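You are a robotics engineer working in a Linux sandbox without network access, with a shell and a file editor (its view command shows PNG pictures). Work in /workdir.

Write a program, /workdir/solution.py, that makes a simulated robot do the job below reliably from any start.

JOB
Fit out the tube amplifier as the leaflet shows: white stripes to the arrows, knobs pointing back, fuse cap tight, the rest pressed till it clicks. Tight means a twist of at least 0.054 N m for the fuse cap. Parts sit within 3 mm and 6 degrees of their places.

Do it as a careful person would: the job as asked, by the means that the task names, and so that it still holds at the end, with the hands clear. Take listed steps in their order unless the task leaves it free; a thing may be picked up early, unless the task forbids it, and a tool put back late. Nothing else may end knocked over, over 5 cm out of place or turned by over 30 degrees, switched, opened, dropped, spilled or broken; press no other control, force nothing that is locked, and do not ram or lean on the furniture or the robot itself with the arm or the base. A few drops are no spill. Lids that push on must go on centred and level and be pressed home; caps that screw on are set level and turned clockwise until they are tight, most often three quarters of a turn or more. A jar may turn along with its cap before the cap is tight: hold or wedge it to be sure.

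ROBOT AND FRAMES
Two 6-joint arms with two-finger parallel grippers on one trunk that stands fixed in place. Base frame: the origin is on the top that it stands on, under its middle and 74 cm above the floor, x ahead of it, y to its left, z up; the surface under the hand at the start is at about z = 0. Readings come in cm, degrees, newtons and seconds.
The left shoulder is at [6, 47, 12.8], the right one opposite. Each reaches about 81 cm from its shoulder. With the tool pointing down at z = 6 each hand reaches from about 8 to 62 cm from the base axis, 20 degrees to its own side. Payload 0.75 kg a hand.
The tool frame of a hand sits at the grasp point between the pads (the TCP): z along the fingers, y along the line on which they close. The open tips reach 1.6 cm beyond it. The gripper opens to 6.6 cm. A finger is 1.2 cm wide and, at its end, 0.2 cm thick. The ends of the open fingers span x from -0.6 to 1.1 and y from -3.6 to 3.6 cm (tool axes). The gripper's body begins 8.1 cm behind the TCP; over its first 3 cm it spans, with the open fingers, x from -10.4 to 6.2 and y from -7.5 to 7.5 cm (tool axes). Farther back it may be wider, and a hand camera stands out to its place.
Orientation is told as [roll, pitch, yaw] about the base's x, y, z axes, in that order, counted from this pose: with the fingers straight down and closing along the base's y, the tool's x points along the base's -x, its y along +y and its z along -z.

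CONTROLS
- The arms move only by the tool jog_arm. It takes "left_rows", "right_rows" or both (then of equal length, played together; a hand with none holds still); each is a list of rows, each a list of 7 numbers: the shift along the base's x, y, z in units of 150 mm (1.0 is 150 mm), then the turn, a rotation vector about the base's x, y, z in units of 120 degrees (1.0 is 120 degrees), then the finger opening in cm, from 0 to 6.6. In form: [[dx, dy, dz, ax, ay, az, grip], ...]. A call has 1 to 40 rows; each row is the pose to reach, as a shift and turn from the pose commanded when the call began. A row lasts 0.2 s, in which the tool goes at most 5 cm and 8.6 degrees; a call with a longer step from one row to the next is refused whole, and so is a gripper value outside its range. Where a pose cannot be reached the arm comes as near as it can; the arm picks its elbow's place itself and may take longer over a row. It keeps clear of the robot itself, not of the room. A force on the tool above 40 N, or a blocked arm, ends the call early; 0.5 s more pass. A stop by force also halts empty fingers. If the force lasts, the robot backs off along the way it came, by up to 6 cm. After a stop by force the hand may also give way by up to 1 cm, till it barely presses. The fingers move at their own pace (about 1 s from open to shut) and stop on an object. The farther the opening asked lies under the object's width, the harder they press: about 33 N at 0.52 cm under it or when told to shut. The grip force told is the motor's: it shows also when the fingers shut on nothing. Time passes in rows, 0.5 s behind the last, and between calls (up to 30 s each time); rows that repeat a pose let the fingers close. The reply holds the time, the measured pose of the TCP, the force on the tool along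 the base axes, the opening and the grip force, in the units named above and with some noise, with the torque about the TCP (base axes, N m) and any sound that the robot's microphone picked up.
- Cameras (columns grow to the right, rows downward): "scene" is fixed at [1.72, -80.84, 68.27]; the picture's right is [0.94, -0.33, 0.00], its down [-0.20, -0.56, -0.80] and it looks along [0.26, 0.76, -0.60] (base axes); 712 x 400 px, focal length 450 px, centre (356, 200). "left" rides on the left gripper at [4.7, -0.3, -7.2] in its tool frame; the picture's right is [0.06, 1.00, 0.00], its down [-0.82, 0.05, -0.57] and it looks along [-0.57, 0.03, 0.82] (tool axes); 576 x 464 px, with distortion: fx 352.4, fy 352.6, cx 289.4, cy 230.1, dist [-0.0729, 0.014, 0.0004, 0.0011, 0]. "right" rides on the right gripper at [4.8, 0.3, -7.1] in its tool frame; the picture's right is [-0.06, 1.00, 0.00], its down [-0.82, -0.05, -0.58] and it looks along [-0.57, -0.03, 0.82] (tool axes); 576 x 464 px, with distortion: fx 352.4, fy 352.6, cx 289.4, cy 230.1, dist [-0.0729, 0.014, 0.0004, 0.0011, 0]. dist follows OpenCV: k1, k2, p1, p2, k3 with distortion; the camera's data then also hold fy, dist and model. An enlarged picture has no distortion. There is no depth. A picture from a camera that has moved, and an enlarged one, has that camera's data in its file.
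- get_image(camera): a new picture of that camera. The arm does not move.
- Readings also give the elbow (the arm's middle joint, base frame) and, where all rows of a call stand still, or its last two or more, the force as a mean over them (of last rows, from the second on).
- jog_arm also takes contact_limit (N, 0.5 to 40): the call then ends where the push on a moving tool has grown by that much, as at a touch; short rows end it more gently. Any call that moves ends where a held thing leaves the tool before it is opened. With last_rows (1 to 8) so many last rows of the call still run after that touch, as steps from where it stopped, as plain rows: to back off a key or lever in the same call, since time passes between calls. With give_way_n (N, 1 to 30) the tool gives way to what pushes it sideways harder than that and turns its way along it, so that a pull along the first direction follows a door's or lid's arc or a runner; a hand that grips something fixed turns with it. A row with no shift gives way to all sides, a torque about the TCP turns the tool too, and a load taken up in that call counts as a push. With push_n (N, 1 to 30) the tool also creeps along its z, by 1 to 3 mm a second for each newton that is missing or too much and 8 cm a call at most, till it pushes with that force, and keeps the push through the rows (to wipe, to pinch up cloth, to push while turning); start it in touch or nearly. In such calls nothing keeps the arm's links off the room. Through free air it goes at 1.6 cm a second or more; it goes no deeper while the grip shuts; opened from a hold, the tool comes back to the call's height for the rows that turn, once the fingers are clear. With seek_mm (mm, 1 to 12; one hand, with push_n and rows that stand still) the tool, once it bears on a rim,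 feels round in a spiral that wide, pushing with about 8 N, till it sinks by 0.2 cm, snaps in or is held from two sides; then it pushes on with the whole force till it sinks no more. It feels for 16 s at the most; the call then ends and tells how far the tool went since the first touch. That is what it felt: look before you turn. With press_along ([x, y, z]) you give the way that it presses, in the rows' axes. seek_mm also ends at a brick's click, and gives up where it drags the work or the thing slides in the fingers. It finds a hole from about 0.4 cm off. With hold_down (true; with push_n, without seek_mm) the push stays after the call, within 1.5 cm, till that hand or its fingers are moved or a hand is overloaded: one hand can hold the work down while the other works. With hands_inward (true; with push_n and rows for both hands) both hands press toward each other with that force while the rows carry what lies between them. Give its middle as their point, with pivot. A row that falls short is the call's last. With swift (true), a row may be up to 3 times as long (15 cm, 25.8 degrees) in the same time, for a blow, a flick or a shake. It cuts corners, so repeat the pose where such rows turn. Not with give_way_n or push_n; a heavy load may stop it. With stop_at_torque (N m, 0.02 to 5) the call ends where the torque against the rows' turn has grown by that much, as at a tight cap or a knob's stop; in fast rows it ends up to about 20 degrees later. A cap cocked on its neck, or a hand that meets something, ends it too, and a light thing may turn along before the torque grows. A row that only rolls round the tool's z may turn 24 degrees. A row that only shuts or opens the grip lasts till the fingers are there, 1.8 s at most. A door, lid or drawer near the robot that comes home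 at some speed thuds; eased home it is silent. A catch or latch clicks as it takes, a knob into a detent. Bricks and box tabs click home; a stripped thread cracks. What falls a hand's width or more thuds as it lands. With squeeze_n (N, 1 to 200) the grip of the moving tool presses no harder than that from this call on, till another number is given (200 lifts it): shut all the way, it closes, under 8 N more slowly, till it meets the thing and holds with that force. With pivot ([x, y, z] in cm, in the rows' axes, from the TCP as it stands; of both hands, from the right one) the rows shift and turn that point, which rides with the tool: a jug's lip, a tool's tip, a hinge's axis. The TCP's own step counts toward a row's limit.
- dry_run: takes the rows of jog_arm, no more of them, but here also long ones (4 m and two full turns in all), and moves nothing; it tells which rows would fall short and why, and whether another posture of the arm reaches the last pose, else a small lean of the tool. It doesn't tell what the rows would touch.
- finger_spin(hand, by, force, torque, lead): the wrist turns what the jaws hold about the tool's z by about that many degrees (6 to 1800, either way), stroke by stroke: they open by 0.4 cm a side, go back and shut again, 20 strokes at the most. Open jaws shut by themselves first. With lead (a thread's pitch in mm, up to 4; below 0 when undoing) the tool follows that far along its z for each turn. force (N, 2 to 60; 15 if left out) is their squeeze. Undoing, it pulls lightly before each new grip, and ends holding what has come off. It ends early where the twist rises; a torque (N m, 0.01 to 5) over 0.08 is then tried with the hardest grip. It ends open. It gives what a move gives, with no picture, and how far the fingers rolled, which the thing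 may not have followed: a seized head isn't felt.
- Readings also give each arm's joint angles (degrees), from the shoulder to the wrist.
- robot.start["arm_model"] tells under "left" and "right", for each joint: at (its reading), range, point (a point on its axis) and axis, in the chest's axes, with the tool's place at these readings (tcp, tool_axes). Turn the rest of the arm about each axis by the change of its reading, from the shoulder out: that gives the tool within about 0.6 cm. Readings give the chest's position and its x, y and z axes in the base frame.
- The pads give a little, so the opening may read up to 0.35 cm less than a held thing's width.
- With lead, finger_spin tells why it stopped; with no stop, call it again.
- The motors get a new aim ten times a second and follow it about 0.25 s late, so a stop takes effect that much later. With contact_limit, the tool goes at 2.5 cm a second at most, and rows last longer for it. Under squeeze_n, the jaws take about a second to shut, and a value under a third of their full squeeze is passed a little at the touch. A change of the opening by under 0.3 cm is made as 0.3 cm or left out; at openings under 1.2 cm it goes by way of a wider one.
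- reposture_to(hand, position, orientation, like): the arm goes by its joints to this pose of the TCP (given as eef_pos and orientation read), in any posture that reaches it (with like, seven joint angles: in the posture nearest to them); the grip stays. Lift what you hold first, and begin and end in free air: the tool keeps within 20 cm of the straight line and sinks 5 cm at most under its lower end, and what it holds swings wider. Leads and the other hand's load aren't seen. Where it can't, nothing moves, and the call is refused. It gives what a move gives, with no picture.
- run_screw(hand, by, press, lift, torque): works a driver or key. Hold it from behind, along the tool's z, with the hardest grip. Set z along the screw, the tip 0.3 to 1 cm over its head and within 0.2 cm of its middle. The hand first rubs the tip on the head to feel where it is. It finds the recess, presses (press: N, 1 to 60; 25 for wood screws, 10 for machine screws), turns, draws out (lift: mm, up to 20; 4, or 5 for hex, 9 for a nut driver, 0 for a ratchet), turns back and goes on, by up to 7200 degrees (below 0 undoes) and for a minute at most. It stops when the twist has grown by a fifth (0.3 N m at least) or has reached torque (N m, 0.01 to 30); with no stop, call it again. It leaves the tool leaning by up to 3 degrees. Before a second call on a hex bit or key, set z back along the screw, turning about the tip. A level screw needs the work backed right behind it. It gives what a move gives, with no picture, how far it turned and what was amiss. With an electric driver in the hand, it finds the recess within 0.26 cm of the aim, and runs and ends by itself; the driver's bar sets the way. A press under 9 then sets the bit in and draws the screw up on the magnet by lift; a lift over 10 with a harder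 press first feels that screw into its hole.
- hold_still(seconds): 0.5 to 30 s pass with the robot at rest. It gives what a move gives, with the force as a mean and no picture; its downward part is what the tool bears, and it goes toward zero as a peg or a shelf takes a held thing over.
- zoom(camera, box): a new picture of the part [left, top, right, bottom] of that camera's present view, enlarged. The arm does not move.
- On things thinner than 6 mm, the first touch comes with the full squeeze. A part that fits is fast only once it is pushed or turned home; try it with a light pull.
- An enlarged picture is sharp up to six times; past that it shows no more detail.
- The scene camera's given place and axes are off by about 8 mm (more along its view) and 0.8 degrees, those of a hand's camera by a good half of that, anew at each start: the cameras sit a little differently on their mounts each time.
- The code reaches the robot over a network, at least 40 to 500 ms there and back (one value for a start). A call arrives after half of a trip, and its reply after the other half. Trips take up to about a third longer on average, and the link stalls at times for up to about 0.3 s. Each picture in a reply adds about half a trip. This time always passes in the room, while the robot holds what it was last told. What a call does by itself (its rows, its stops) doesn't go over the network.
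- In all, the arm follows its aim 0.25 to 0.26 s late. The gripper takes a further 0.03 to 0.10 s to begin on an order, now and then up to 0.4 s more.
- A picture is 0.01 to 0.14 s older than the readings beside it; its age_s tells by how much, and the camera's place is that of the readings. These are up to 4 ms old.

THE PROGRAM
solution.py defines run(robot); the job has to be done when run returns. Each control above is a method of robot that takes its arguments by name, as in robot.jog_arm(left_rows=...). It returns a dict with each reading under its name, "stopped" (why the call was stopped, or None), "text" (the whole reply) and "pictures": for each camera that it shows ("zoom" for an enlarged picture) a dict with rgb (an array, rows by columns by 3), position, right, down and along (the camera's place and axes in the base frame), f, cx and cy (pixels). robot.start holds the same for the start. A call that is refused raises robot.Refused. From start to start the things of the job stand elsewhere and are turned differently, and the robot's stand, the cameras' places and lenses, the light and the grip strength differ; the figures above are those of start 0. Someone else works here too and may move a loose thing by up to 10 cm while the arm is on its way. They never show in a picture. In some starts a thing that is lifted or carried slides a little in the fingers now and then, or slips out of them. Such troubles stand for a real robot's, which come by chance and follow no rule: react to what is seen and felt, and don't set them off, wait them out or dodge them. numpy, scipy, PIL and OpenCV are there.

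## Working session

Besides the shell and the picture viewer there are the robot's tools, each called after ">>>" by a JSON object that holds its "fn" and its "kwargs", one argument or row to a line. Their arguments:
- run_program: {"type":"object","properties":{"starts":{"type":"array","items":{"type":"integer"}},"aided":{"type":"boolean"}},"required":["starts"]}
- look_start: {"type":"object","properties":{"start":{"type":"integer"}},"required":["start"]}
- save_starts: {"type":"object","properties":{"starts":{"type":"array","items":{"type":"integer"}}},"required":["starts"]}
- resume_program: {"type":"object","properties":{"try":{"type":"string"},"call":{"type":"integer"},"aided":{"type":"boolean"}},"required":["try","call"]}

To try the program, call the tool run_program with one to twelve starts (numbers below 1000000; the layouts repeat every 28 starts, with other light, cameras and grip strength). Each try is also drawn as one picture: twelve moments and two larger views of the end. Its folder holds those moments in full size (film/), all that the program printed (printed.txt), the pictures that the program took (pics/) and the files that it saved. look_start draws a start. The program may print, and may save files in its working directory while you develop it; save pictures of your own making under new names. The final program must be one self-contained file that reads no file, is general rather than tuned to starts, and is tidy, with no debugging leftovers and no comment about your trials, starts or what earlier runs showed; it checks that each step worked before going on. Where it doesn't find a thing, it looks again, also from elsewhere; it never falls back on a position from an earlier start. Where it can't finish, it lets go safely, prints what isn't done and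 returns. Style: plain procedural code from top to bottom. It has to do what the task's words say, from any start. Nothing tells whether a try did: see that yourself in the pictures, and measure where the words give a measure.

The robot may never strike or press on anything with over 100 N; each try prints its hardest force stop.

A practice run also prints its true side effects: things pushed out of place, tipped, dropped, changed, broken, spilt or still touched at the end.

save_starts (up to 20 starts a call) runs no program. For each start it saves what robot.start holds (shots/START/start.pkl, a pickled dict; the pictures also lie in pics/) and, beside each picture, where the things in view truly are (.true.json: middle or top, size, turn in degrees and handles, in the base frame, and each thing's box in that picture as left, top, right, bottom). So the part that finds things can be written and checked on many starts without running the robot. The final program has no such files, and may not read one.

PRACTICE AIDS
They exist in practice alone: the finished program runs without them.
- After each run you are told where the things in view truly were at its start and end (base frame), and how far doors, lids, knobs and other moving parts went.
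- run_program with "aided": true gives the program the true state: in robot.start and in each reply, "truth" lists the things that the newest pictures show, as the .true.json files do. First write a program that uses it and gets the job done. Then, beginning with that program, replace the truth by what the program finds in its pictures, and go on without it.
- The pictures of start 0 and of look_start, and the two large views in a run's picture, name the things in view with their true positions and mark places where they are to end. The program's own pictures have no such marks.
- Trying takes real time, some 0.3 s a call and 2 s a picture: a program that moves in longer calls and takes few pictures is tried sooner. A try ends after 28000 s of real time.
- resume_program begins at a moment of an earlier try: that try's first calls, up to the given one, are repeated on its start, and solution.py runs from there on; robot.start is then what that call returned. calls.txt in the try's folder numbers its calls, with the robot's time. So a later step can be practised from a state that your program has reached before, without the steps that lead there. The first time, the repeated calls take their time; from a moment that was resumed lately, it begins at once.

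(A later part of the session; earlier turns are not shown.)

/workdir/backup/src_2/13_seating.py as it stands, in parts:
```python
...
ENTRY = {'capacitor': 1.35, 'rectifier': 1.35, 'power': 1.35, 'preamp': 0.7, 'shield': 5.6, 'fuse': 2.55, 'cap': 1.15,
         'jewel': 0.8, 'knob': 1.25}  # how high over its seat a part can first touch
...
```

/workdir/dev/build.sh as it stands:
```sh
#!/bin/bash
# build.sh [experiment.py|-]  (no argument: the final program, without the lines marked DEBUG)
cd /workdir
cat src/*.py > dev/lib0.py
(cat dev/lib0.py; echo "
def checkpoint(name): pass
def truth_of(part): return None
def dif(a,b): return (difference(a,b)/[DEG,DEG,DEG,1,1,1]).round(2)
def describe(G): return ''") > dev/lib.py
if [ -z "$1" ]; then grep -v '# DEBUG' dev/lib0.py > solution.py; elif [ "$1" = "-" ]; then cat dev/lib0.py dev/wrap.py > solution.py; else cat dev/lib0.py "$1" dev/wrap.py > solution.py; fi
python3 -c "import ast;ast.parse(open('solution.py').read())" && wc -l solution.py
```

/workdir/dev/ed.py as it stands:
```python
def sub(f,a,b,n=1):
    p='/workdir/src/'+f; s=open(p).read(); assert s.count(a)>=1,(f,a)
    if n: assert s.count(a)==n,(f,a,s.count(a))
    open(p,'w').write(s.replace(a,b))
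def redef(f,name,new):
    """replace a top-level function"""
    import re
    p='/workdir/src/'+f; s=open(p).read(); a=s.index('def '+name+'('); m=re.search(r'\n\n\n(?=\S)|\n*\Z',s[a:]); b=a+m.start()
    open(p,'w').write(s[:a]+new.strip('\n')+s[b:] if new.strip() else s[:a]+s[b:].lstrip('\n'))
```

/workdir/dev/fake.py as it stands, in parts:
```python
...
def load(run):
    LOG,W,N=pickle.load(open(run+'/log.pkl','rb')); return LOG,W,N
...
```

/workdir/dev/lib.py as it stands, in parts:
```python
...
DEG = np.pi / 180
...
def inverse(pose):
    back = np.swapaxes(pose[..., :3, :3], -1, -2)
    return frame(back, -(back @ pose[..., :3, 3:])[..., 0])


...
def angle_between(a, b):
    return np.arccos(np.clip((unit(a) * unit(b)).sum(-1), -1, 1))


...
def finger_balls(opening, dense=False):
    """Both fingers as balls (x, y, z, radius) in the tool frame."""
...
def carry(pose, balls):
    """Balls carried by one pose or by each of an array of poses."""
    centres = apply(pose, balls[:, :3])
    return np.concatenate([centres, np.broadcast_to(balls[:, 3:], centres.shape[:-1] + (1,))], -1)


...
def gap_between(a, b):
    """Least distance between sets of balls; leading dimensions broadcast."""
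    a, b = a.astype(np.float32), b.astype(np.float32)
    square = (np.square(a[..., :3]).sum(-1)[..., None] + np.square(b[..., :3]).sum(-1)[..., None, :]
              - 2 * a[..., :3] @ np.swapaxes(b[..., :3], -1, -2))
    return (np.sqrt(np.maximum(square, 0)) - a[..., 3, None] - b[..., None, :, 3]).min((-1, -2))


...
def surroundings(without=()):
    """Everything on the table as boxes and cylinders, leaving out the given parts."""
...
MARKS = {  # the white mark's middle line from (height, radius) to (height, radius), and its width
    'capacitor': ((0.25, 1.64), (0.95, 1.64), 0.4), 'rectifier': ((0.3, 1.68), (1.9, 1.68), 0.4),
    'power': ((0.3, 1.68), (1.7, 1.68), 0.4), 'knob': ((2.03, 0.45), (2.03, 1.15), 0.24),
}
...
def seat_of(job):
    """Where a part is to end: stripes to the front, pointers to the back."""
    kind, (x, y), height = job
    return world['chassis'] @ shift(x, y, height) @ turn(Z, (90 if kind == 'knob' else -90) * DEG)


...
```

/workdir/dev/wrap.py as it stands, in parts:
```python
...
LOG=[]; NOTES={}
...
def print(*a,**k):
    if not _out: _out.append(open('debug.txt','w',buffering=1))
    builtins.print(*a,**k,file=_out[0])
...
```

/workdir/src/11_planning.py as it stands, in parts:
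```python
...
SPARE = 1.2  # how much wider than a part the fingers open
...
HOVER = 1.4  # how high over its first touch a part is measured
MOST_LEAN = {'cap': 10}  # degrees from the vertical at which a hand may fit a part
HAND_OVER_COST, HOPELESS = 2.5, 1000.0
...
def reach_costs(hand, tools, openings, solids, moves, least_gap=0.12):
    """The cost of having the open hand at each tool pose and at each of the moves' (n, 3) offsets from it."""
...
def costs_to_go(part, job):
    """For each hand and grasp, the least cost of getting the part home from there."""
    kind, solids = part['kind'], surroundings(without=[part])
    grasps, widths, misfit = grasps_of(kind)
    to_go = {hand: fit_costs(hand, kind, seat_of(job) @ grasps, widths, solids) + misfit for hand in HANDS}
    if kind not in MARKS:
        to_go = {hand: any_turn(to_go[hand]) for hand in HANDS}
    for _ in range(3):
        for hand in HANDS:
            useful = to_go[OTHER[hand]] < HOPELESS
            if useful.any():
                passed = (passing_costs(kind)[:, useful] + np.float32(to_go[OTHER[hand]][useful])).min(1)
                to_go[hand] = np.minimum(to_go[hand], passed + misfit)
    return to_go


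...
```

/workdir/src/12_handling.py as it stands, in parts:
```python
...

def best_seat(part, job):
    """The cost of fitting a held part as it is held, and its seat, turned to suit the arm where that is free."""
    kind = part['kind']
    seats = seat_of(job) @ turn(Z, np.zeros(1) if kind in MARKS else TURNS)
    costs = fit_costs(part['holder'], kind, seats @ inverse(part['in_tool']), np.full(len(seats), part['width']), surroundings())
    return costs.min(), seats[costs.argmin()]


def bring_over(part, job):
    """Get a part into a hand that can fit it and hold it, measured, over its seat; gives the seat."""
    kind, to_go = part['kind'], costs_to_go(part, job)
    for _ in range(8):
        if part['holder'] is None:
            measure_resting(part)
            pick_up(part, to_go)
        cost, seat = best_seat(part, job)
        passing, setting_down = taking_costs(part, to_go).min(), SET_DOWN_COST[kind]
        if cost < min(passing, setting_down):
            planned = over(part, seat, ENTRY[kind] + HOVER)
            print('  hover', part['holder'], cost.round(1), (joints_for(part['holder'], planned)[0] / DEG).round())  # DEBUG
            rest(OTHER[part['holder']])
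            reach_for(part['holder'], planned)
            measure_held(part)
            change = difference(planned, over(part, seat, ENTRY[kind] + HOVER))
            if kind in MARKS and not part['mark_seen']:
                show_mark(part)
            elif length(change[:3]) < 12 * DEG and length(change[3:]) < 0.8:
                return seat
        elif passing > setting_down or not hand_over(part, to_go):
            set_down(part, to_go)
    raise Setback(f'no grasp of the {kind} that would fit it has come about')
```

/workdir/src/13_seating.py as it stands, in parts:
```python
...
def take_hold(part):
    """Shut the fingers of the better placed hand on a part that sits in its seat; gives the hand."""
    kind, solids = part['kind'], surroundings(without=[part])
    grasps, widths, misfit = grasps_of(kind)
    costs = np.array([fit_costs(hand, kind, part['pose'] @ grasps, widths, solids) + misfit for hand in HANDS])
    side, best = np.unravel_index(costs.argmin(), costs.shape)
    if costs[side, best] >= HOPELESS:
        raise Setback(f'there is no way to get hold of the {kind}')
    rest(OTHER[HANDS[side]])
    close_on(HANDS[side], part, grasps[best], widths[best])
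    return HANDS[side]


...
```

View /workdir/view/a.png

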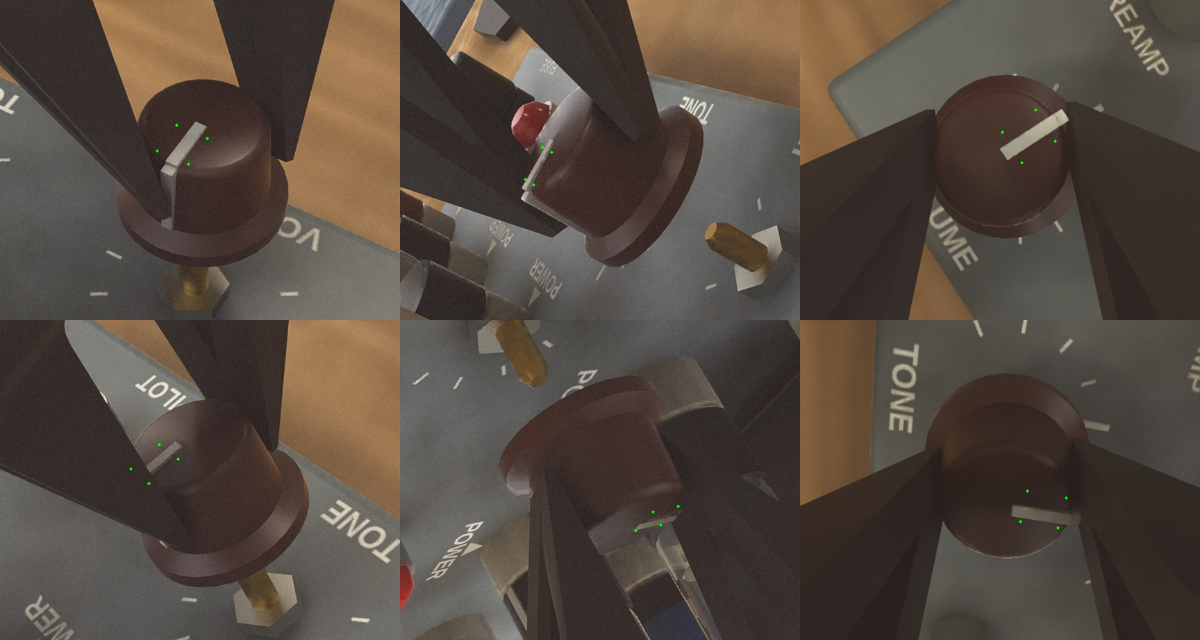

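```bash
cd /workdir/dev; cat > p1.py <<'E'
from ed import *
redef('11_planning.py','fit_costs','''def covers_mark(kind, grasps, widths):
    """Whether a finger keeps the part's mark from being seen, for each of the grasps."""
    covered = np.zeros(len(widths), bool)
    for width in np.unique(widths) if kind in MARKS else ():
        (low, _), (high, radius), _ = MARKS[kind]
        fingers = carry(grasps[widths == width], finger_balls(width, dense=True))
        covered[widths == width] = gap_between(fingers, np.array([[radius + 0.6, 0, (low + high) / 2, 0]])) < 0.5
    return covered


def fit_costs(hand, kind, seats, grasps, widths, solids):
    """The cost of bringing a part to its seat, for each of the seat's poses or each of the grasps."""
    tools = seats @ grasps
    back, up = -tools[:, :3, Z], np.array([0, 0, 1.0])
    lean = angle_between(back, up)
    cost = np.full(len(tools), HOPELESS)
    some = lean < MOST_LEAN.get(kind, 92) * DEG
    rise = (ENTRY[kind] + HOVER) * up
    if some.any():
        openings = np.broadcast_to(widths + SPARE, some.shape)[some]
        cost[some] = reach_costs(hand, tools[some], openings, solids, [rise / 2, rise, 3 * back[some]])
    return cost + 1.5 * lean ** 2 + (1.5 if kind == 'knob' else 10) * covers_mark(kind, grasps, widths)
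''')
sub('11_planning.py',"fit_costs(hand, kind, seat_of(job) @ grasps, widths, solids)","fit_costs(hand, kind, seat_of(job), grasps, widths, solids)")
sub('13_seating.py',"fit_costs(hand, kind, part['pose'] @ grasps, widths, solids)","fit_costs(hand, kind, part['pose'], grasps, widths, solids)")
sub('12_handling.py',"fit_costs(part['holder'], kind, seats @ inverse(part['in_tool']), np.full(len(seats), part['width']), surroundings())","fit_costs(part['holder'], kind, seats, *grip_of(part), surroundings())")
sub('12_handling.py','''def best_seat(part, job):''','''def grip_of(part):
    """The grasp in which a part is held and its width, each as a list of one."""
    return inverse(part['in_tool'])[None], np.array([part['width']])


def best_seat(part, job):''')
sub('12_handling.py',"if kind in MARKS and not part['mark_seen']:\n                show_mark","if kind in MARKS and not part['mark_seen'] and not covers_mark(kind, *grip_of(part)):\n                show_mark")
E
python3 p1.py; ./build.sh -; cat t81.py | head -40; cat t87.py | head -50
```

```text
2540 solution.py
from truthworld import *
# least cost of fitting each job with all earlier parts in place
for n in range(0,28):
    setup(n); world['parts']=[]; out=[]
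    for job in JOBS:
        k=job[0]; g,w,m=grasps_of(k); c=min((fit_costs(h,k,seat_of(job)@g,w,surroundings())+m).min() for h in HANDS)
        out.append('%.1f'%c); world['parts'].append(dict(new_part(k,seat_of(job)),job=job))
    print(n,*out,flush=True)
from truthworld import *
import time
# plan-level simulation of bring_over for the short parts: number of set-downs
for n in map(int,sys.argv[1].split()):
    setup(n); out=[]
    for job in JOBS:
        k=job[0]; L=[p for p in world['parts'] if p['kind']==k and not p['job']]
        if not L: 
            world['parts'].append(dict(new_part(k,seat_of(job)),job=job)); continue
        part=min(L,key=lambda p:best_pick(k,p['pose'],surroundings([p]))[0])
        if k in SHORT_PARTS:
            to_go=costs_to_go(part,job); steps=''
            for _ in range(6):
                cost,hand,g,w,s=best_pick(k,part['pose'],surroundings([part]),to_go); steps+=hand[0]
                if cost>=HOPELESS: steps+='!'; break
                part.update(holder=hand,in_tool=centred(inverse(g)),width=w)
                c,seat=best_seat(part,job); passing=taking_costs(part,to_go).min()
                if c<min(passing,SET_DOWN_COST[k]): break
                if passing<=SET_DOWN_COST[k]: steps+='P'; break
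                t=time.time(); part.update(pose=free_spot(part,to_go),holder=None); steps+=f"({part['pose'][0,3]:.0f},{part['pose'][1,3]:.0f})"
            if len(steps)>1: out.append(k+':'+steps)
        part.update(job=job,pose=seat_of(job),holder=None)
    print(n,*out,flush=True)
```

```bash
cd /workdir/dev; cat > p1.py <<'E'
from ed import *
redef('11_planning.py','covers_mark','''def covering(kind, grasps, widths):
    """How much a finger is in the way of a look at the part's mark (0 to 1), for each of the grasps."""
    gaps = np.full(len(widths), np.inf)
    for width in np.unique(widths) if kind in MARKS else ():
        (low, _), (high, radius), _ = MARKS[kind]
        fingers = carry(grasps[widths == width], finger_balls(width, dense=True))
        gaps[widths == width] = gap_between(fingers, np.array([[radius + 0.6, 0, (low + high) / 2, 0]]))
    return np.clip(1.6 - 2 * gaps, 0, 1)
''')
sub('11_planning.py',"* covers_mark(kind","* covering(kind")
sub('12_handling.py',"and not covers_mark(kind, *grip_of(part)):","and covering(kind, *grip_of(part)) < 0.7:")
E
python3 p1.py; ./build.sh -; sed -i 's/seat_of(job)@g,w/seat_of(job),g,w/' t81.py; time OMP_NUM_THREADS=1 timeout 570 python3 t81.py
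```

```text
2540 solution.py
0 0.1 0.1 0.1 0.2 0.1 0.3 0.4 0.4 0.7 0.4 0.6 0.3 0.3
1 0.1 0.1 0.1 0.2 0.1 0.3 0.4 0.4 0.7 0.4 0.6 0.3 0.3
2 0.1 0.1 0.1 0.2 0.1 0.3 0.4 0.5 0.7 0.4 0.6 0.3 0.3
3 0.1 0.1 0.1 0.2 0.1 0.3 0.5 0.4 0.7 0.5 0.6 0.5 0.3
4 0.1 0.1 0.2 0.2 0.1 0.3 0.4 0.4 0.7 0.4 0.6 0.3 0.3
5 0.1 0.1 0.1 0.2 0.1 0.3 0.4 0.4 0.7 0.4 0.6 0.3 0.3
6 0.1 0.1 0.1 0.2 0.1 0.3 0.4 0.4 0.7 0.4 0.6 0.3 0.3
7 0.1 0.1 0.1 0.2 0.1 0.3 0.4 0.5 0.7 0.4 0.6 0.3 0.3
8 0.1 0.1 0.1 0.2 0.1 0.3 0.4 0.4 0.7 0.4 0.6 0.3 0.3
9 0.1 0.1 0.1 0.2 0.1 0.3 0.4 0.4 0.7 0.4 0.6 0.3 0.3
10 0.1 0.1 0.1 0.2 0.1 0.3 0.4 0.5 0.7 0.4 0.6 0.3 0.3
11 0.1 0.1 0.1 0.2 0.1 0.3 0.4 0.4 0.7 0.5 0.6 0.3 0.3
12 0.1 0.1 0.1 0.2 0.1 0.3 0.4 0.5 0.7 0.4 0.6 0.3 0.3
13 0.1 0.1 0.1 0.2 0.1 0.3 0.4 0.4 0.7 0.4 0.6 0.3 0.3
14 0.1 0.1 0.1 0.2 0.1 0.3 0.4 0.4 0.7 0.4 0.6 0.3 0.3
15 0.1 0.1 0.1 0.2 0.1 0.3 0.4 0.5 0.7 0.4 0.6 0.3 0.3
16 0.1 0.1 0.1 0.2 0.1 0.3 0.4 0.4 0.7 0.4 0.6 0.3 0.3
17 0.1 0.1 0.1 0.2 0.2 0.3 0.5 0.5 0.7 0.4 0.6 0.3 0.3
18 0.1 0.1 0.1 0.2 0.1 0.3 0.4 0.4 0.7 0.4 0.6 0.3 0.3
19 0.1 0.1 0.1 0.2 0.1 0.3 0.4 0.5 0.7 0.5 0.6 0.5 0.3
20 0.1 0.1 0.1 0.2 0.1 0.3 0.4 0.4 0.7 0.4 0.6 0.3 0.3
21 0.1 0.1 0.1 0.2 0.2 0.3 0.5 0.5 0.7 0.4 0.6 0.3 0.3
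22 0.1 0.1 0.2 0.2 0.6 0.7 0.8 1.0 0.7 0.4 0.6 0.5 0.3
23 0.1 0.1 0.1 0.2 0.1 0.3 0.4 0.4 0.7 0.4 0.6 0.3 0.3
24 0.1 0.1 0.1 0.2 0.1 0.3 0.4 0.4 0.7 0.4 0.6 0.3 0.3
25 0.2 0.1 0.1 0.2 0.1 0.3 0.4 0.4 0.7 0.4 0.6 0.3 0.3
26 0.1 0.1 0.1 0.2 0.1 0.3 0.4 0.4 0.7 0.4 0.6 0.3 0.3
27 0.1 0.1 0.1 0.2 0.1 0.3 0.4 0.4 0.7 0.4 0.6 0.3 0.3
real	0m43.726s
user	0m42.954s
sys	0m0.688s
```

```bash
cd /workdir/dev; cat > t91.py <<'E'
from data import *
import glob
tot=0
for run in sorted(glob.glob('/workdir/runs/0*')):
    if not glob.glob(run+'/log.pkl'): continue
    try: LOG=pickle.load(open(run+'/log.pkl','rb'))[0]
    except Exception: continue
    grip=None
    for i,e in enumerate(LOG):
        if not isinstance(e[2],dict): continue
        if 'left the tool' in str(e[2].get('stopped')):
            h='left' if 'left hand' in e[2]['stopped'] else 'right'
            j=i
            while j>0 and (not isinstance(LOG[j-1][2],dict) or LOG[j-1][2][h+'_grip_force']>3): j-=1
            print(run[-12:],len(LOG),i,h,'gripped at',j,np.round(LOG[j][2][h+'_eef_pos']),'w',LOG[j][2][h+'_width'],'lost at',np.round(e[2][h+'_eef_pos']),'dt %.0f'%(e[2]['time_s']-LOG[j][2]['time_s']))
E
OMP_NUM_THREADS=1 python3 t91.py; ls -d /workdir/runs/0* | wc -l
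```

```text
115Traceback (most recent call last):
  File "/workdir/dev/t91.py", line 10, in <module>
    if not isinstance(e[2],dict): continue
                      ~^^^
KeyError: 2
```

```bash
cd /workdir; cat src/03_motion.py src/07_finding.py
```

```text
# ---------------------------------------------------------------- motion

REST = np.array([0, -40, 110, 0, 100, 0]) * DEG
REST_ROWS = 4  # rows that the joints need to creep to their aim


def take_readings(reply):
    """Note where the arms are."""
    for hand in HANDS:
        arm = world[hand]
        q = np.array(reply[hand + '_joint angles'])[[0, 1, 3, 4, 5, 6]] * DEG * JOINT_SIGN[hand]
        told = frame(Rotation.from_euler('xyz', reply[hand + '_orientation'], degrees=True).as_matrix()
                     @ FINGERS_DOWN[:3, :3], reply[hand + '_eef_pos'])
        arm['q'] = refine_joints(hand, q, told, (0.05 * DEG, 0.01))
        arm['width'] = reply[hand + '_width']
        arm['force'] = np.array(reply[hand + '_force'])
    heard = reply.get('heard', '')
    if 'snap' in heard or 'pop' in heard:  # a part that has snapped in pops when it comes out again
        world['clicked'] = heard.rfind('snap') > heard.rfind('pop')
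    for part in world['parts']:
        if part['holder'] is not None and world[part['holder']]['width'] < 0.5 * part['width']:
            forget(part)
            raise Setback(f"the {part['kind']} slipped out of the fingers")
    return reply


def forget(part):
    world['parts'] = [other for other in world['parts'] if other is not part]


def sag_at(q):
    """How far the soft joints give under the arm's weight."""
    fore = q[..., 1] + q[..., 2]
    hand_reach = np.sin(fore) * np.cos(q[..., 4]) + np.cos(fore) * np.sin(q[..., 4]) * np.cos(q[..., 3])
    elbow = 0.55 * np.sin(fore) + 0.11 * hand_reach
    sag = np.zeros(q.shape)
    sag[..., 1], sag[..., 2] = elbow + np.sin(q[..., 1] + 0.2), 1.15 * elbow
    return sag * DEG


def within_play(q, lead):
    """As much of a lead as the joints' friction, which grows with their load, can hold back."""
    play = JOINT_PLAY + 0.42 * np.abs(sag_at(q))
    return np.clip(lead, -play, play)


def command_for(hand, q, lead):
    """The pose to command so that the joints come to rest at q."""
    return links(hand, q + lead - sag_at(q))[2]


def jog(hand, path, strain=None, **options):
    """Command a list of joint positions, each joint leading by its play in the way that it goes.

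    `strain` is how far beyond that the joints are commanded in order to push on something.
    """
    arm = world[hand]
    leads = [arm['lead']]
    for q, step in zip(path, np.diff([arm['q']] + list(path), axis=0)):
        leads.append(within_play(q, leads[-1] + 8 * step))
    ramp = np.minimum(np.arange(1, len(path) + 1) / max(len(path) - 2, 1), 1)[:, None]
    beyond = leads[1:] + arm['strain'] + ramp * ((0 if strain is None else strain) - arm['strain'])
    steps = difference(command_for(hand, arm['q'], arm['lead'] + arm['strain']), command_for(hand, np.array(path), beyond))
    rows = np.c_[steps[:, 3:] / 15, steps[:, :3] / (120 * DEG), np.full(len(steps), arm['grip'])]
    arm.update(lead=np.zeros(6), strain=np.zeros(6))
    reply = take_readings(world['robot'].jog_arm(**{hand + '_rows': rows.tolist()}, **options))
    reply['cut_short'] = bool(reply['stopped']) or 'out of reach' in reply['text']
    if not reply['cut_short']:
        arm['lead'] = within_play(arm['q'], path[-1] + leads[-1] - arm['q'])
        arm['strain'] = (path[-1] + beyond[-1] - arm['q'] - arm['lead']) * (strain is not None)
    return reply


def strain_for(hand, point, force):
    """How far the soft joints have to be commanded beyond where they are to bear on a point with a force."""
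    q, riding = world[hand]['q'], apply(inverse(tool_pose(hand)), point)
    levers = (apply(tool_pose(hand, q + 1e-4 * np.eye(6)), riding) - point) / 1e-4
    return levers @ force / 100 / JOINT_STIFFNESS


def in_steps(hand, start, goal, stride):
    """Joint positions on the straight way from start (left out) to goal, at most a stride of the tool apart."""
    fine = start + (goal - start) * np.linspace(0, 1, 21)[:, None]
    tools = links(hand, fine)[2]
    steps = difference(tools[:-1], tools[1:])
    count = int(20 * max(length(steps[:, 3:]).max() / stride, length(steps[:, :3]).max() / (6.5 * DEG))) + 1
    return start + (goal - start) * np.linspace(0, 1, count + 1)[1:, None]


def follow(hand, corners, stride=3.5):
    """Go through the joint positions in straight lines; a stop on the way is a setback."""
    for corner in corners:
        world[hand]['trail'].append(world[hand]['q'])
        for _ in range(8):
            path = in_steps(hand, world[hand]['q'], corner, stride)
            reply = jog(hand, list(path[:24]) + [path[:24][-1]] * REST_ROWS)
            if reply['stopped']:
                raise Setback(f"the {hand} arm was stopped: {reply['stopped']}")
            if len(path) <= 24 or reply['cut_short']:
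                break
        off = difference(tool_pose(hand), tool_pose(hand, corner))
        if length(off[:3]) > 8 * DEG or length(off[3:]) > 3.5:
            raise Setback(f'the {hand} arm fell short of its aim')


def way_is_clear(hand, start, goal, solids, margin):
    path, load = in_steps(hand, start, goal, 1.2), load_of(hand)
    return all(clearance(hand, some, solids, load=load).min() > margin for some in (path[len(path) // 12::6], path))


def find_way(hand, start, goal, margin=1.5):
    """Corners of a free way between two joint positions, through a roadmap whose edges are tried when needed."""
    solids, load, ends = surroundings(), load_of(hand), np.array([start, goal])
    margins = np.minimum(margin, 0.8 * clearance(hand, ends, solids, load=load) - 0.02)
    if way_is_clear(hand, start, goal, solids, margin):
        return [goal]
    tools = tool_pose(hand, ends)[:, None]
    steps = np.array([2, 5, 10, 16])
    escapes = np.concatenate([shift(0, 0, steps) @ tools, tools @ shift(0, 0, -steps)], 1).reshape(-1, 4, 4)
    escapes, ok = joints_for(hand, escapes)
    share, spread = RANDOM.uniform(0, 1, (300, 1)).round(1), RANDOM.uniform(5, 40, (300, 1)) * DEG
    scatter = start + share * (goal - start) + spread * RANDOM.normal([0, -0.4, -0.2, 0, 0, 0], 0.7, (300, 6))
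    nodes = np.vstack([escapes[ok], np.clip(scatter, JOINT_LOW, JOINT_HIGH)])
    nodes = np.vstack([ends, nodes[clearance(hand, nodes, solids, load=load) > margin + 0.2]])
    margins = np.r_[margins, np.full(len(nodes) - 2, margin)]
    cost = length((nodes[:, None] - nodes) * [2, 2, 1.5, 0.7, 0.7, 0.5]) ** 1.4 + 0.15
    tried = np.zeros(cost.shape, bool)
    for _ in range(150):
        before, route = dijkstra(cost, indices=1, return_predecessors=True)[1], [0]
        while route[-1] > -1 and route[-1] != 1:
            route.append(before[route[-1]])
        if route[-1] != 1:
            break
        for a, b in zip(route, route[1:]):
            if not tried[a, b] and not way_is_clear(hand, nodes[a], nodes[b], solids, min(margins[a], margins[b])):
                cost[a, b] = cost[b, a] = np.inf
                break
            tried[a, b] = True
        else:
            return shortened(hand, list(nodes[route]), solids, margin)
    return None


def shortened(hand, corners, solids, margin):
    """The corners after the first, without those that can be cut."""
    kept = corners[:1]
    for corner, after in zip(corners[1:], corners[2:]):
        if not way_is_clear(hand, kept[-1], after, solids, margin):
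            kept.append(corner)
    return kept[1:] + corners[-1:]


def back_up(hand):
    """Take back the last leg that an arm has travelled, if that is still free."""
    trail = world[hand]['trail']
    if trail and way_is_clear(hand, world[hand]['q'], trail[-1], surroundings(), 0.7):
        follow(hand, trail[-1:])
        del trail[-2:]


def travel(hand, goal):
    """Go to a joint position round whatever is in the way; if need be, the other arm makes room or this one backs up."""
    for attempt in range(10):
        way = find_way(hand, world[hand]['q'], goal)
        if way is not None:
            follow(hand, way)
            return
        if np.abs(world[OTHER[hand]]['q'] - REST).max() > 5 * DEG and goal is not REST:
            travel(OTHER[hand], REST)
        elif attempt > 1:
            back_up(hand)
    raise Setback(f'there is no free way for the {hand} arm')


def line_to(hand, goal, stride):
    """Joint positions that lead the tool in a straight line from where it is to a pose."""
    start = tool_pose(hand)
    step = difference(start, goal)
    count = int(max(length(step[3:]) / stride, length(step[:3]) / (5 * DEG))) + 1
    share = np.linspace(0, 1, count + 1)[1:, None]
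    poses = frame(nudge(step * share)[:, :3, :3] @ start[:3, :3], start[:3, 3] + step[3:] * share)
    path = joints_for(hand, poses)[0]
    if np.abs(np.diff(np.vstack([world[hand]['q'], path]), axis=0)).max() > 35 * DEG or joint_margin(path[-1]) < -5 * DEG:
        raise Setback(f'the {hand} arm cannot go straight there')
    return list(path)


def glide(hand, goal, stride=1.5, **options):
    """Move the tool in a straight line."""
    path = line_to(hand, goal, stride)
    return jog(hand, path + path[-1:] * REST_ROWS, **options)


def settle(hand, goal, point=(0, 0, 0)):
    """Correct the tool's pose till a point that rides with it is near enough, asking less with each try."""
    for enough in (0.07, 0.08, 0.11, 0.16, 0.24, 0.33, 0.45):
        now = tool_pose(hand)
        if max(length(apply(goal, point) - apply(now, point)), 5 * length(difference(now, goal)[:3])) < enough:
            return
        if length(world[hand]['force']) > 20 or glide(hand, goal)['stopped']:
            break
    raise Setback(f'the {hand} hand is held up on its way')


def set_fingers(hand, opening, **options):
    """Open or shut the fingers and wait for them; gives the width that they reach."""
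    world[hand]['grip'] = float(np.clip(opening, 0, OPEN))
    jog(hand, [world[hand]['q']] * 3, **options)
    return world[hand]['width']


# ---------------------------------------------------------------- finding things by their colours
# A colour is told as log(red / green), log(green / blue) and log(brightness), each less that of the wood.

MATERIALS = {
    'ground': ((0, -0.015, -0.1), (0.045, 0.045, 0.3)),
    'block': ((0, -0.135, -0.45), (0.05, 0.055, 0.25)),
    'paper': ((-0.18, -0.22, -0.1), (0.07, 0.08, 0.5)),
    'blue': ((-0.42, -0.62, -0.28), (0.1, 0.12, 0.3)),
    'black': ((-0.12, -0.2, -0.7), (0.065, 0.075, 0.2)),
    'brown': ((0.19, -0.1, -0.32), (0.07, 0.07, 0.25)),
    'glass': ((-0.16, -0.22, -0.2), (0.055, 0.065, 0.2)),
    'silver': ((-0.2, -0.31, 0.28), (0.08, 0.11, 0.25)),
    'maroon': ((0.04, -0.2, -0.58), (0.06, 0.06, 0.25)),
    'red': ((0.75, -0.2, -0.45), (0.2, 0.1, 0.3)),
}
LAYER = {material: layer for layer, material in enumerate(MATERIALS)}


def colours(picture, blur=0.8):
    red, green, blue = cv2.split(np.log(cv2.GaussianBlur(picture['rgb'].astype(np.float32), (0, 0), blur) + 4))
    brightness = (red + green + blue) / 3
    return cv2.merge([red - green, green - blue - 0.13 * brightness, brightness])


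def learn_wood(hand, pictures):
    """Note the table's colour as this hand's camera shows it."""
    spots = np.c_[(*grid(np.arange(12, 45, 1.5), np.arange(-45, 45, 1.5), [0]),)]
    seen = []
    for picture in pictures:
        if picture['hand'] == hand:
            pixels = project(picture, spots)
            seen.append(sample(colours(picture), pixels[inside(picture, pixels)]))
    seen = np.vstack(seen)
    world[hand]['wood'] = np.median(seen[seen[:, 1] > np.percentile(seen[:, 1], 75)], 0)


def against_wood(picture, on_block):
    """The picture's colours less that of the table's wood in it."""
    image, wood = colours(picture), world[picture['hand']]['wood']
    some = (image[::4, ::4] - on_block[::4, ::4, None] * np.array(MATERIALS['block'][0])).reshape(-1, 3)
    for reach in (0.15, 0.08):
        alike = length(some[:, :2] - wood[:2]) < reach
        wood = np.median(some[alike], 0) if alike.mean() > 0.02 else np.r_[wood[:2], np.median(some[:, 2])]
    return image - wood.astype(np.float32)


def solid_mask(picture, solid, grow=0.2):
    """Pixels covered by a box or a cylinder."""
    if solid['round']:
        angle, z = grid(np.arange(0, 360, 30) * DEG, np.linspace(-1, 1, 5))
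        corners = np.c_[np.cos(angle), np.sin(angle), z]
    else:
        corners = np.c_[(*grid(*[np.linspace(-1, 1, 5)] * 3),)]
    return outline_mask(picture, np.c_[apply(solid['pose'], corners * solid['half']), np.full(len(corners), grow)])


def weigh_colours(picture, hidden_by, block=None):
    """For each pixel and material, from -100 to 100, how much it looks like it; 0 where the view is blocked."""
    on_block = np.zeros(picture['rgb'].shape[:2], bool) if block is None else solid_mask(picture, block_solid(block))
    image = against_wood(picture, on_block)
    likeness = [np.exp(-0.5 * np.square((image - np.float32(mean)) / np.float32(spread)).sum(-1))
                for mean, spread in MATERIALS.values()]
    likeness[0] = np.where(on_block, np.maximum(likeness[0], likeness[LAYER['block']]), likeness[0])
    rivals = [0.01] + [2 * likeness[0] + 0.02] * (len(likeness) - 1)
    evidence = np.stack([200 * own / (own + rival) - 100 for own, rival in zip(likeness, rivals)], -1).astype(np.int8)
    hidden = robot_mask(picture).copy()
    for solid in hidden_by:
        hidden |= solid_mask(picture, solid)
    hidden[[0, -1]] = hidden[:, [0, -1]] = True
    evidence[hidden] = 0
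    return dict(picture, evidence=evidence, open=~hidden, solids=list(hidden_by))


def pattern(patches, halo):
    """Patches as arrays, with a halo of bare ground at the given distance round the outline."""
    places, normals, areas, materials = (np.array(column) for column in zip(*patches))
    known = np.array([material is not None for material in materials])
    around = np.arange(len(places) if halo else 0)
    layers = np.array([LAYER[material] for material in materials[known]] + [LAYER['ground']] * len(around))
    return {'places': np.float32(np.vstack([places[known], (places + halo * normals)[around]])),
            'normals': np.float32(np.vstack([normals[known], normals[around]])),
            'areas': np.float32(np.r_[areas[known], areas[around]]),
            'layers': layers, 'halo': np.arange(len(layers)) >= known.sum()}


def agreement(model, poses, views):
    """For each pose, from -1 to 1, how well the views bear out a pattern; it tends to 0 where little is seen."""
    total, seen, best_seen = np.zeros((3, len(poses), 2))
    sides = np.float32(np.c_[model['layers'] > 0, model['layers'] == 0])
    for view in views:
        near = np.flatnonzero(inside(view, project(view, poses[:, :3, 3]), -model.get('reach', 30)))
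        for some in np.array_split(near, len(near) // 1000 + 1):
            local = np.float32(inverse(view['pose']) @ poses[some])
            places = apply(local, model['places']).astype(np.float32)
            facing = -(unit(places) * (model['normals'] @ np.swapaxes(local[:, :3, :3], 1, 2))).sum(-1)
            weight = model['areas'] * np.where(model['halo'], np.maximum(1 - 3 * np.abs(facing), 0), np.maximum(facing, 0))
            whole = weight @ sides + 1e-9
            pixels = np.clip(project(view, places, np.eye(4, dtype=np.float32)) + 0.5, 0, np.array(view['open'].shape[::-1]) - 1)
            columns, rows = np.moveaxis(pixels.astype(int), -1, 0)
            total[some] += (weight * view['evidence'][rows, columns, model['layers']]) @ sides / whole / 100
            share = (weight * view['open'][rows, columns]) @ sides / whole
            seen[some] += share
            best_seen[some] = np.maximum(best_seen[some], share)
    return np.sort(total / (seen + 0.15) * np.minimum(best_seen / model.get('least_seen', (0.9, 0.6)), 1), 1) @ [0.7, 0.3]


def best_pose(model, poses, views, middle=(0, 0, 0), step=0.5):
    """The best of the poses after sliding and turning it on its top for a better fit, and its agreement."""
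    if len(poses) == 0:
        return None, -1
    poses = poses[np.argsort(-agreement(model, poses, views))[:6]]
    for spread in step * 0.65 ** np.arange(6):
        poses = poses[np.arange(120) % len(poses)]
        x, y, spin = RANDOM.normal(0, spread, (3, len(poses))) * (np.arange(len(poses)) >= 6)
        centre = apply(poses, middle).T
        poses = shift(centre[X] + x, centre[Y] + y, 0) @ turn(Z, spin * 0.2 / step * 0.5) @ shift(-centre[X], -centre[Y], 0) @ poses
        scores = agreement(model, poses, views)
        poses = poses[np.argsort(-scores)[:6]]
    return poses[0], scores.max()


def placed(spots, headings):
    """Poses at each of the spots, turned to each of the headings."""
    return (shift(*spots.T)[:, None] @ turn(Z, headings)).reshape(-1, 4, 4)


def block_solid(pose):
    return box(pose @ shift(0, 0, BLOCK_TOP / 2), (*BLOCK_HALF, BLOCK_TOP / 2))


def find_block(views):
    """The pose of the drilled block, and from -1 to 1 how much of its top shows its colour."""
    xs, ys, near = np.arange(-5, world['back'], 0.2), np.arange(-55, 60, 0.2), np.arange(-12, 12.1, 0.2)
    evidence = standing_out(np.c_[(*grid(xs, ys, [BLOCK_TOP]),)], views, ['block']).reshape(len(xs), -1)
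    found = []
    for angle in np.arange(0, 180) * DEG:
        top = distance_to(block_solid(turn(Z, angle)), np.c_[(*grid(near, near, [1]),)]).reshape(len(near), -1)
        top = np.clip(0.5 - top / 0.4, 0, 1)
        scores = cv2.filter2D(evidence, -1, top / top.sum(), borderType=cv2.BORDER_CONSTANT)
        row, column = np.unravel_index(scores.argmax(), scores.shape)
        found.append((shift(xs[row], ys[column], 0) @ turn(Z, angle), scores.max()))
    return max(found, key=lambda one: one[1])


def find_leaflet(views):
    """The pose of the leaflet's lower edge, and its agreement."""
    up, sheet = (0, 0, 1), turn(Y, LEAFLET_LEAN)
    patches = [(apply(sheet, (0, y, z)), -sheet[:3, X], 1, 'paper') for y, z in zip(*grid(np.linspace(-20, 20, 15), (0.6, 2, 5)))]
    patches += [((x, y, 0), up, 1, 'ground') for x, y in zip(*grid((-0.7, -2), np.linspace(-20, 20, 15)))]
    patches += [((x, y, 0), up, 1, 'ground') for x, y in zip(*grid((0, 0.5), (-26, -24, -22, 22, 24, 26)))]
    spots = np.c_[(*grid(np.arange(34, 68), np.arange(-27, 28, 3), [0]),)]
    return best_pose(dict(pattern(patches, 0), reach=200, least_seen=0.3), placed(spots, np.arange(-15, 16, 3) * DEG), views, step=1.0)


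def standing_out(spots, views, materials):
    """For each spot, from -1 to 1, how much the views show one of the materials there."""
    total, seen = np.zeros(len(spots)), np.zeros(len(spots))
    for view in views:
        columns, rows = np.clip(project(view, spots) + 0.5, 0, np.array(view['open'].shape[::-1]) - 1).astype(int).T
        total += view['evidence'][rows, columns][:, [LAYER[material] for material in materials]].max(1) / 100
        seen += view['open'][rows, columns]
    return total / (seen + 0.25)


def find_resting(kind, views, spots):
    """For each way in which a part can rest over one of the spots, its likeliest pose and that pose's agreement."""
    model, found = pattern(surface_of(kind), 0.55), []
    materials = {corner[2] for corner in OUTLINES[kind]} - {None}
    spots = spots[gap_at(spots + (0, 0, 0.5), views[0]['solids']) > 0.3]
    on_block = distance_to(block_solid(world['block']), spots + (0, 0, 1)) < 0
    tops = spots + np.outer(on_block, (0, 0, BLOCK_TOP))
    ways = [(rest, tops[~on_block] if rest[Z, Z] > 0.99 else tops) for rest in rest_poses(kind)]
    for rest, tops in ways + [(np.eye(4), tops[on_block])]:  # a part that stands on the block has its pins in a hole
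        tops = tops[standing_out(tops + apply(rest, middle_of(kind)), views, materials) > 0.05]
        lying = abs(rest[Z, Z]) < 0.99
        found.append(best_pose(model, placed(tops, np.arange(0, 360, 15 if lying else 360) * DEG) @ rest, views, middle_of(kind)))
    return [(pose, fit) for pose, fit in found if pose is not None]


def usual(kind, pose):
    """Whether a part rests as such parts mostly do: the short ones upright, the long ones lying."""
    return (pose[..., Z, Z] > 0.99) == (kind in SHORT_PARTS)
```

```bash
cd /workdir/dev; sed -i 's/^    grip=None/    if not isinstance(LOG,list) or not isinstance(LOG[0],tuple): continue/' t91.py; OMP_NUM_THREADS=1 python3 t91.py; grep -l "slipped" /workdir/runs/*/debug.txt | wc -l;  grep "slipped" /workdir/runs/*/debug.txt | cut -c15-110
```

```text
s/022_start0 290 289 right gripped at 287 [44. -6.  2.] w 3.15 lost at [43. -4. 11.] dt 5
/038_start34 888 384 left gripped at 383 [42. 13.  2.] w 3.16 lost at [42. 13.  7.] dt 2
/040_start72 1089 160 right gripped at 154 [41. -6. 20.] w 3.35 lost at [ 42. -13.  19.] dt 18
/040_start75 1681 899 left gripped at 898 [14. 12.  2.] w 2.75 lost at [14. 12.  6.] dt 2
/040_start78 804 640 right gripped at 638 [48. -1. 12.] w 1.16 lost at [48. -1. 14.] dt 3
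/041_start99 1145 190 left gripped at 188 [46.  3.  3.] w 4.25 lost at [44. -1. 18.] dt 7
042_start102 1177 599 left gripped at 597 [27.  1. 12.] w 0.81 lost at [27.  1. 15.] dt 4
042_start104 1285 98 left gripped at 97 [24. 40.  3.] w 3.36 lost at [24. 40.  6.] dt 2
043_start110 1089 1050 right gripped at 1044 [ 13. -20.  10.] w 2.2 lost at [ 14. -20.  10.] dt 13
044_start110 741 740 left gripped at 739 [39.  7.  2.] w 3.15 lost at [38.  7.  6.] dt 2
045_start146 369 150 left gripped at 149 [29. 34.  8.] w 3.33 lost at [29. 34. 12.] dt 2
046_start177 1404 385 left gripped at 383 [32. 13.  2.] w 3.17 lost at [35.  5. 12.] dt 4
7
040_start72/debug.txt:capacitor: the capacitor slipped out of the fingers
040_start75/debug.txt:shield: the shield slipped out of the fingers
041_start99/debug.txt:rectifier: the rectifier slipped out of the fingers
042_start104/debug.txt:capacitor: the capacitor slipped out of the fingers
044_start110/debug.txt:    raise Setback(f"the {part['kind']} slipped out of the fingers")
044_start110/debug.txt:<run_path>.Setback: the power slipped out of the fingers
045_start146/debug.txt:capacitor: the capacitor slipped out of the fingers
046_start177/debug.txt:power: the power slipped out of the fingers
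```

```bash
cd /workdir/runs; ls 041_start99; cat 041_start99/printed.txt | cut -c1-400; grep -A12 "slipped" 041_start99/debug.txt | cut -c1-150;  grep -B6 -A12 "slipped" 040_start72/debug.txt | cut -c1-150; cat /workdir/src/09_setup.py
```

```text
calls.txt
cp_hover0.pkl
cp_hover1.pkl
cp_hover10.pkl
cp_hover11.pkl
cp_hover12.pkl
cp_hover2.pkl
cp_hover3.pkl
cp_hover4.pkl
cp_hover5.pkl
cp_hover6.pkl
cp_hover7.pkl
cp_hover8.pkl
cp_hover9.pkl
cp_job0.pkl
cp_job1.pkl
cp_job10.pkl
cp_job11.pkl
cp_job12.pkl
cp_job13.pkl
cp_job2.pkl
cp_job3.pkl
cp_job4.pkl
cp_job5.pkl
cp_job6.pkl
cp_job7.pkl
cp_job8.pkl
cp_job9.pkl
debug.txt
episodes.pkl
film
film.png
log.pkl
pics
printed.txt
solution.py
rectifier: the rectifier slipped out of the fingers | All parts are fitted. | calls 1145 cpu 125 rss 272
rectifier: the rectifier slipped out of the fingers
== rectifier 1
  rest fit 0.71 [0.12 0.29 0.04] t84 y-157
  pick right h5.6/t45/a0 1.2 1.8
  relook 0.77 [ 0.02 -0.04  0.09]
  hover right 1.0 [ 82.  -7. 124. -50.  69. -71.]
  held 0.72 0.6 [-0.91 -0.48 -0.05  0.07 -0.03 -0.15] [ 0.13 -0.01 -0.02] t1 y-92
checkpoint hover1 call 263
   2.42:-1(0.32) 
   1.49:1 1.15:0(0.21) 0.76:1(0.11) 
     dab [-0. -0.] [0.08 0.07 0.76]
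  [272 jog_arm] None heard: snap
   0.76:1 0.12:1 0.06:10(0.16) 0.06:11 0.04:12 -0.06:18(0.28) CLICK
  relook 0.8 [-0.04 -0.06 -0.02]
  held 0.76 None [ 1.22  0.39  0.64 -0.16 -0.13  0.03] [ 0.1   0.2  -0.02] t37 y124
  pass right h5.6/t0/a135 3.1 [47. -4. 17.]
  relook 0.9 [ 0.05 -0.02  0.06]
  hover right 0.3 [49. 18. 79.  0. 85. 90.]
  [160 jog_arm] stopped in row 14 (right hand): the held thing left the tool; the commanded pose is now the measured one heard: thud
capacitor: the capacitor slipped out of the fingers
== capacitor 2
  rest fit 0.8 [0.06 0.23 0.05] t90 y97
  pick right h1.9/t60/a60 1.2 3.6
  relook 0.88 [0.08 0.11 0.07]
  hover right 2.3 [ 43.   0. 135. 132.  22.  33.]
  held 0.8 -1.5 [ 0.03 -0.68  0.12  0.04  0.05  0.06] [ 0.12  0.07 -0.05] t1 y-92
checkpoint hover0 call 233
   1.71:0 1.48:-1 1.27:1 1.08:0 0.99:4 0.83:6(0.11) 
     dab [-0. -0.] [0.12 0.   0.83]
  [249 jog_arm] None heard: snap
   0.83:6 0.59:9 0.53:12 0.47:15 0.40:18 0.38:20 0.36:22 -0.01:26 CLICK
checkpoint job1 call 252
# ---------------------------------------------------------------- getting ready

OVERVIEW = np.array([(24, 42), (46, 36), (46, 10), (26, 20), (26, 2), (6, 4), (8, 22), (16, 32)])  # the left camera's aims


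def begin(robot):
    """Start from the robot's own figures and from a table on which anything may stand."""
    world.clear()
    world.update(robot=robot, parts=[], calibrated=False, back=62, clicked=False, tried=[], misses=[], not_there=[])
    world.update(grasps={}, passes={}, marks=deck_marks(draw_deck()))
    world['fixtures'] = [box(shift(32, 0, 7), (26, 45, 7)), leaflet_solid(shift(40, 0, 0), 45)]
    for hand in HANDS:
        world[hand] = dict(base=np.eye(4), fingers=np.eye(4), offset=np.zeros(6), lead=np.zeros(6), strain=np.zeros(6),
                           told_shift=np.zeros(3), grip=OPEN, trail=[], lens=robot.start['pictures'][hand])
    take_readings(robot.start)
    for hand in HANDS:
        arm = world[hand]
        arm['mount'] = arm['told_mount'] = inverse(tool_pose(hand)) @ told_camera_pose(arm['lens'])


def leaflet_solid(foot, half_width):
    """The leaning leaflet, from the pose of its lower edge (x pointing away from the robot)."""
    return box(foot @ turn(Y, LEAFLET_LEAN) @ shift(1, 0, 15), (1, half_width, 15.5))


def look_down_on(hand, target, distance):
    """Bring a hand's camera over a place, as squarely as it can; tells whether it could."""
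    slant, azimuth, roll, nearer = grid(np.arange(0, 41, 10) * DEG, np.arange(0, 360, 45) * DEG, np.arange(0, 360, 20) * DEG, (0, 7))
    index, q = viewpoints(hand, cameras_looking(target, distance - nearer, slant, azimuth, roll))
    if len(index) > 0:
        travel(hand, q[np.argmin(8 * slant[index] + 0.5 * nearer[index] + length(q - world[hand]['q']) + length(q - REST))])
    return len(index) > 0


def photograph_table(scatter):
    """Pictures of the whole table from above; `scatter` moves the viewpoints about, for another look."""
    pictures = []
    for hand in HANDS:
        rest(hand)
    for hand, side in zip(HANDS, (1, -1)):
        for x, y in OVERVIEW + RANDOM.uniform(-scatter, scatter, OVERVIEW.shape):
            if look_down_on(hand, (x, side * y, 0), 37):
                pictures.append(take_picture(hand))
        rest(hand)
    return pictures


def photograph_chassis(hand, count=8):
    """Pictures of the deck in postures that differ as much as they can."""
    slant, azimuth, roll, distance = RANDOM.uniform((0, 0, 0, 22), (52 * DEG, 2 * np.pi, 2 * np.pi, 36), (4000, 4)).T
    target = apply(world['chassis'], (0, -3, DECK))
    cameras = cameras_looking(target, distance, slant, azimuth, roll)
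    cameras = cameras[apply(inverse(world['chassis']), cameras[:, :3, 3])[:, Y] < 8]
    q = viewpoints(hand, cameras, margin=3)[1]
    q = q[(joint_margin(q) > 6 * DEG) & (q[:, 4] > 25 * DEG)]
    if len(q) < count:
        raise Setback(f'the {hand} camera cannot get round the chassis')
    weights, chosen = np.array([3, 2, 1.5, 1, 1.5, 0.7]), [q[0]]
    while len(chosen) < count:
        chosen.append(q[length((q[:, None] - chosen) * weights).min(1).argmax()])
    pictures = []
    while chosen:
        travel(hand, chosen.pop(length(np.array(chosen) - world[hand]['q']).argmin()))
        pictures.append(take_picture(hand))
    travel(hand, REST)
    return pictures


def sightings_in(pictures):
    found = [(picture, read_marks(picture, inverse(world['chassis']) @ picture['pose'])) for picture in pictures]
    return [(picture, marks[1], marks[2]) for picture, marks in found if marks is not None]


def follow_chassis():
    """Look whether the chassis has been shifted, and move it and the parts on it to where it is."""
    pictures, before = [], world['chassis']
    for hand in HANDS:
        if load_of(hand) is None:
            for along in (-7, 7):
                if look_down_on(hand, apply(before, (along, -7, DECK)), 28):
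                    pictures.append(take_picture(hand))
            rest(hand)
    if not sightings_in(pictures) and (found := find_chassis(pictures)) is not None:
        world['chassis'] = found
    sightings, rough = sightings_in(pictures), world['chassis']

    def moved(step):
        return rough @ shift(step[X], step[Y], 0) @ turn(Z, 3 * DEG * step[Z])

    def residuals(step):
        return np.concatenate([project(picture, apply(moved(step), places)) - pixels for picture, places, pixels in sightings]).ravel()

    world['chassis'] = moved(solve(residuals, 3)[0]) if sightings else before
    print('  chassis', [len(places) for _, places, _ in sightings], dif(before, world['chassis']))  # DEBUG
    for part in world['parts']:
        if part['job']:
            part['pose'] = world['chassis'] @ inverse(before) @ part['pose']


def find_fingertips(hand, pictures):
    """Move the hand's tool frame to where its camera shows the middle between the open fingers."""
    arm = world[hand]
    image = np.percentile([picture['rgb'].mean(2) for picture in pictures], 75, axis=0).astype(np.float32)

    def edge(x, y, places, way):
        points = np.stack(np.broadcast_arrays(x, y, FINGER_TIP), -1)
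        light = cv2.GaussianBlur(sample(image, project(arm['lens'], points, arm['mount'])).mean(1), (0, 0), 3).ravel()
        return places[(way * np.gradient(light)).argmax()]

    xs, ys, tips = np.arange(0.3, 1.4, 0.01), np.arange(2.8, 3.8, 0.01), []
    for side in (-1, 1):
        y = side * edge(np.linspace(0.25, 0.5, 6), side * ys[:, None], ys, -1)
        tips.append((edge(xs[:, None], y + side * np.linspace(0.1, 0.25, 6), xs, 1) - 0.7, y, 0))
    arm['fingers'] = shift(*np.mean(tips, 0))
    arm['mount'] = inverse(arm['fingers']) @ arm['mount']


def relate_camera(hand, pictures):
    """Split the told places of a hand's camera into a mount on the tool and a fixed shift in the base frame."""
    tools = links(hand, np.array([picture['read'] for picture in pictures]))[2]
    places = np.array([picture['position'] for picture in pictures]) - tools[:, :3, 3]
    system = np.vstack([np.c_[tool[:3, :3], np.eye(3)] for tool in tools] + [0.15 * np.eye(6)[3:]])
    values = np.linalg.lstsq(system, np.r_[places.ravel(), 0, 0, 0], rcond=None)[0]
    world[hand]['told_mount'][:3, 3], world[hand]['told_shift'] = values[:3], values[3:]


def calibrate_on_chassis(overview):
    """Find the chassis and calibrate both arms on it; the overview pictures get their true poses."""
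    world['chassis'] = find_chassis([p for p in overview if abs(p['pose'][Y, 3]) < 28 and p['pose'][X, 3] > 15])
    if world['chassis'] is None:
        raise Setback('the chassis is not to be seen')
    pictures = photograph_chassis('left') + photograph_chassis('right') + overview
    by_hand = {hand: [picture for picture in pictures if picture['hand'] == hand] for hand in HANDS}
    for hand in HANDS:
        relate_camera(hand, by_hand[hand])
    for calibrating in (True, True, False):
        for picture in pictures:
            place_picture(picture)
        if calibrating:
            sightings = sightings_in(pictures)
            misfit = calibrate(sightings)
    if misfit > 0.8 or min(sum(picture['hand'] == hand for picture, _, _ in sightings) for hand in HANDS) < 6:
        raise Setback('the pictures of the chassis do not fit together')
    world['calibrated'] = True
    for hand in HANDS:
        find_fingertips(hand, by_hand[hand])
        learn_wood(hand, overview)
        print(hand, world[hand]['told_mount'][:3, 3], world[hand]['told_shift'], world[hand]['fingers'][:3, 3])  # DEBUG
    print(f'calibrated on {len(sightings)} pictures to {misfit:.2f} px')
```

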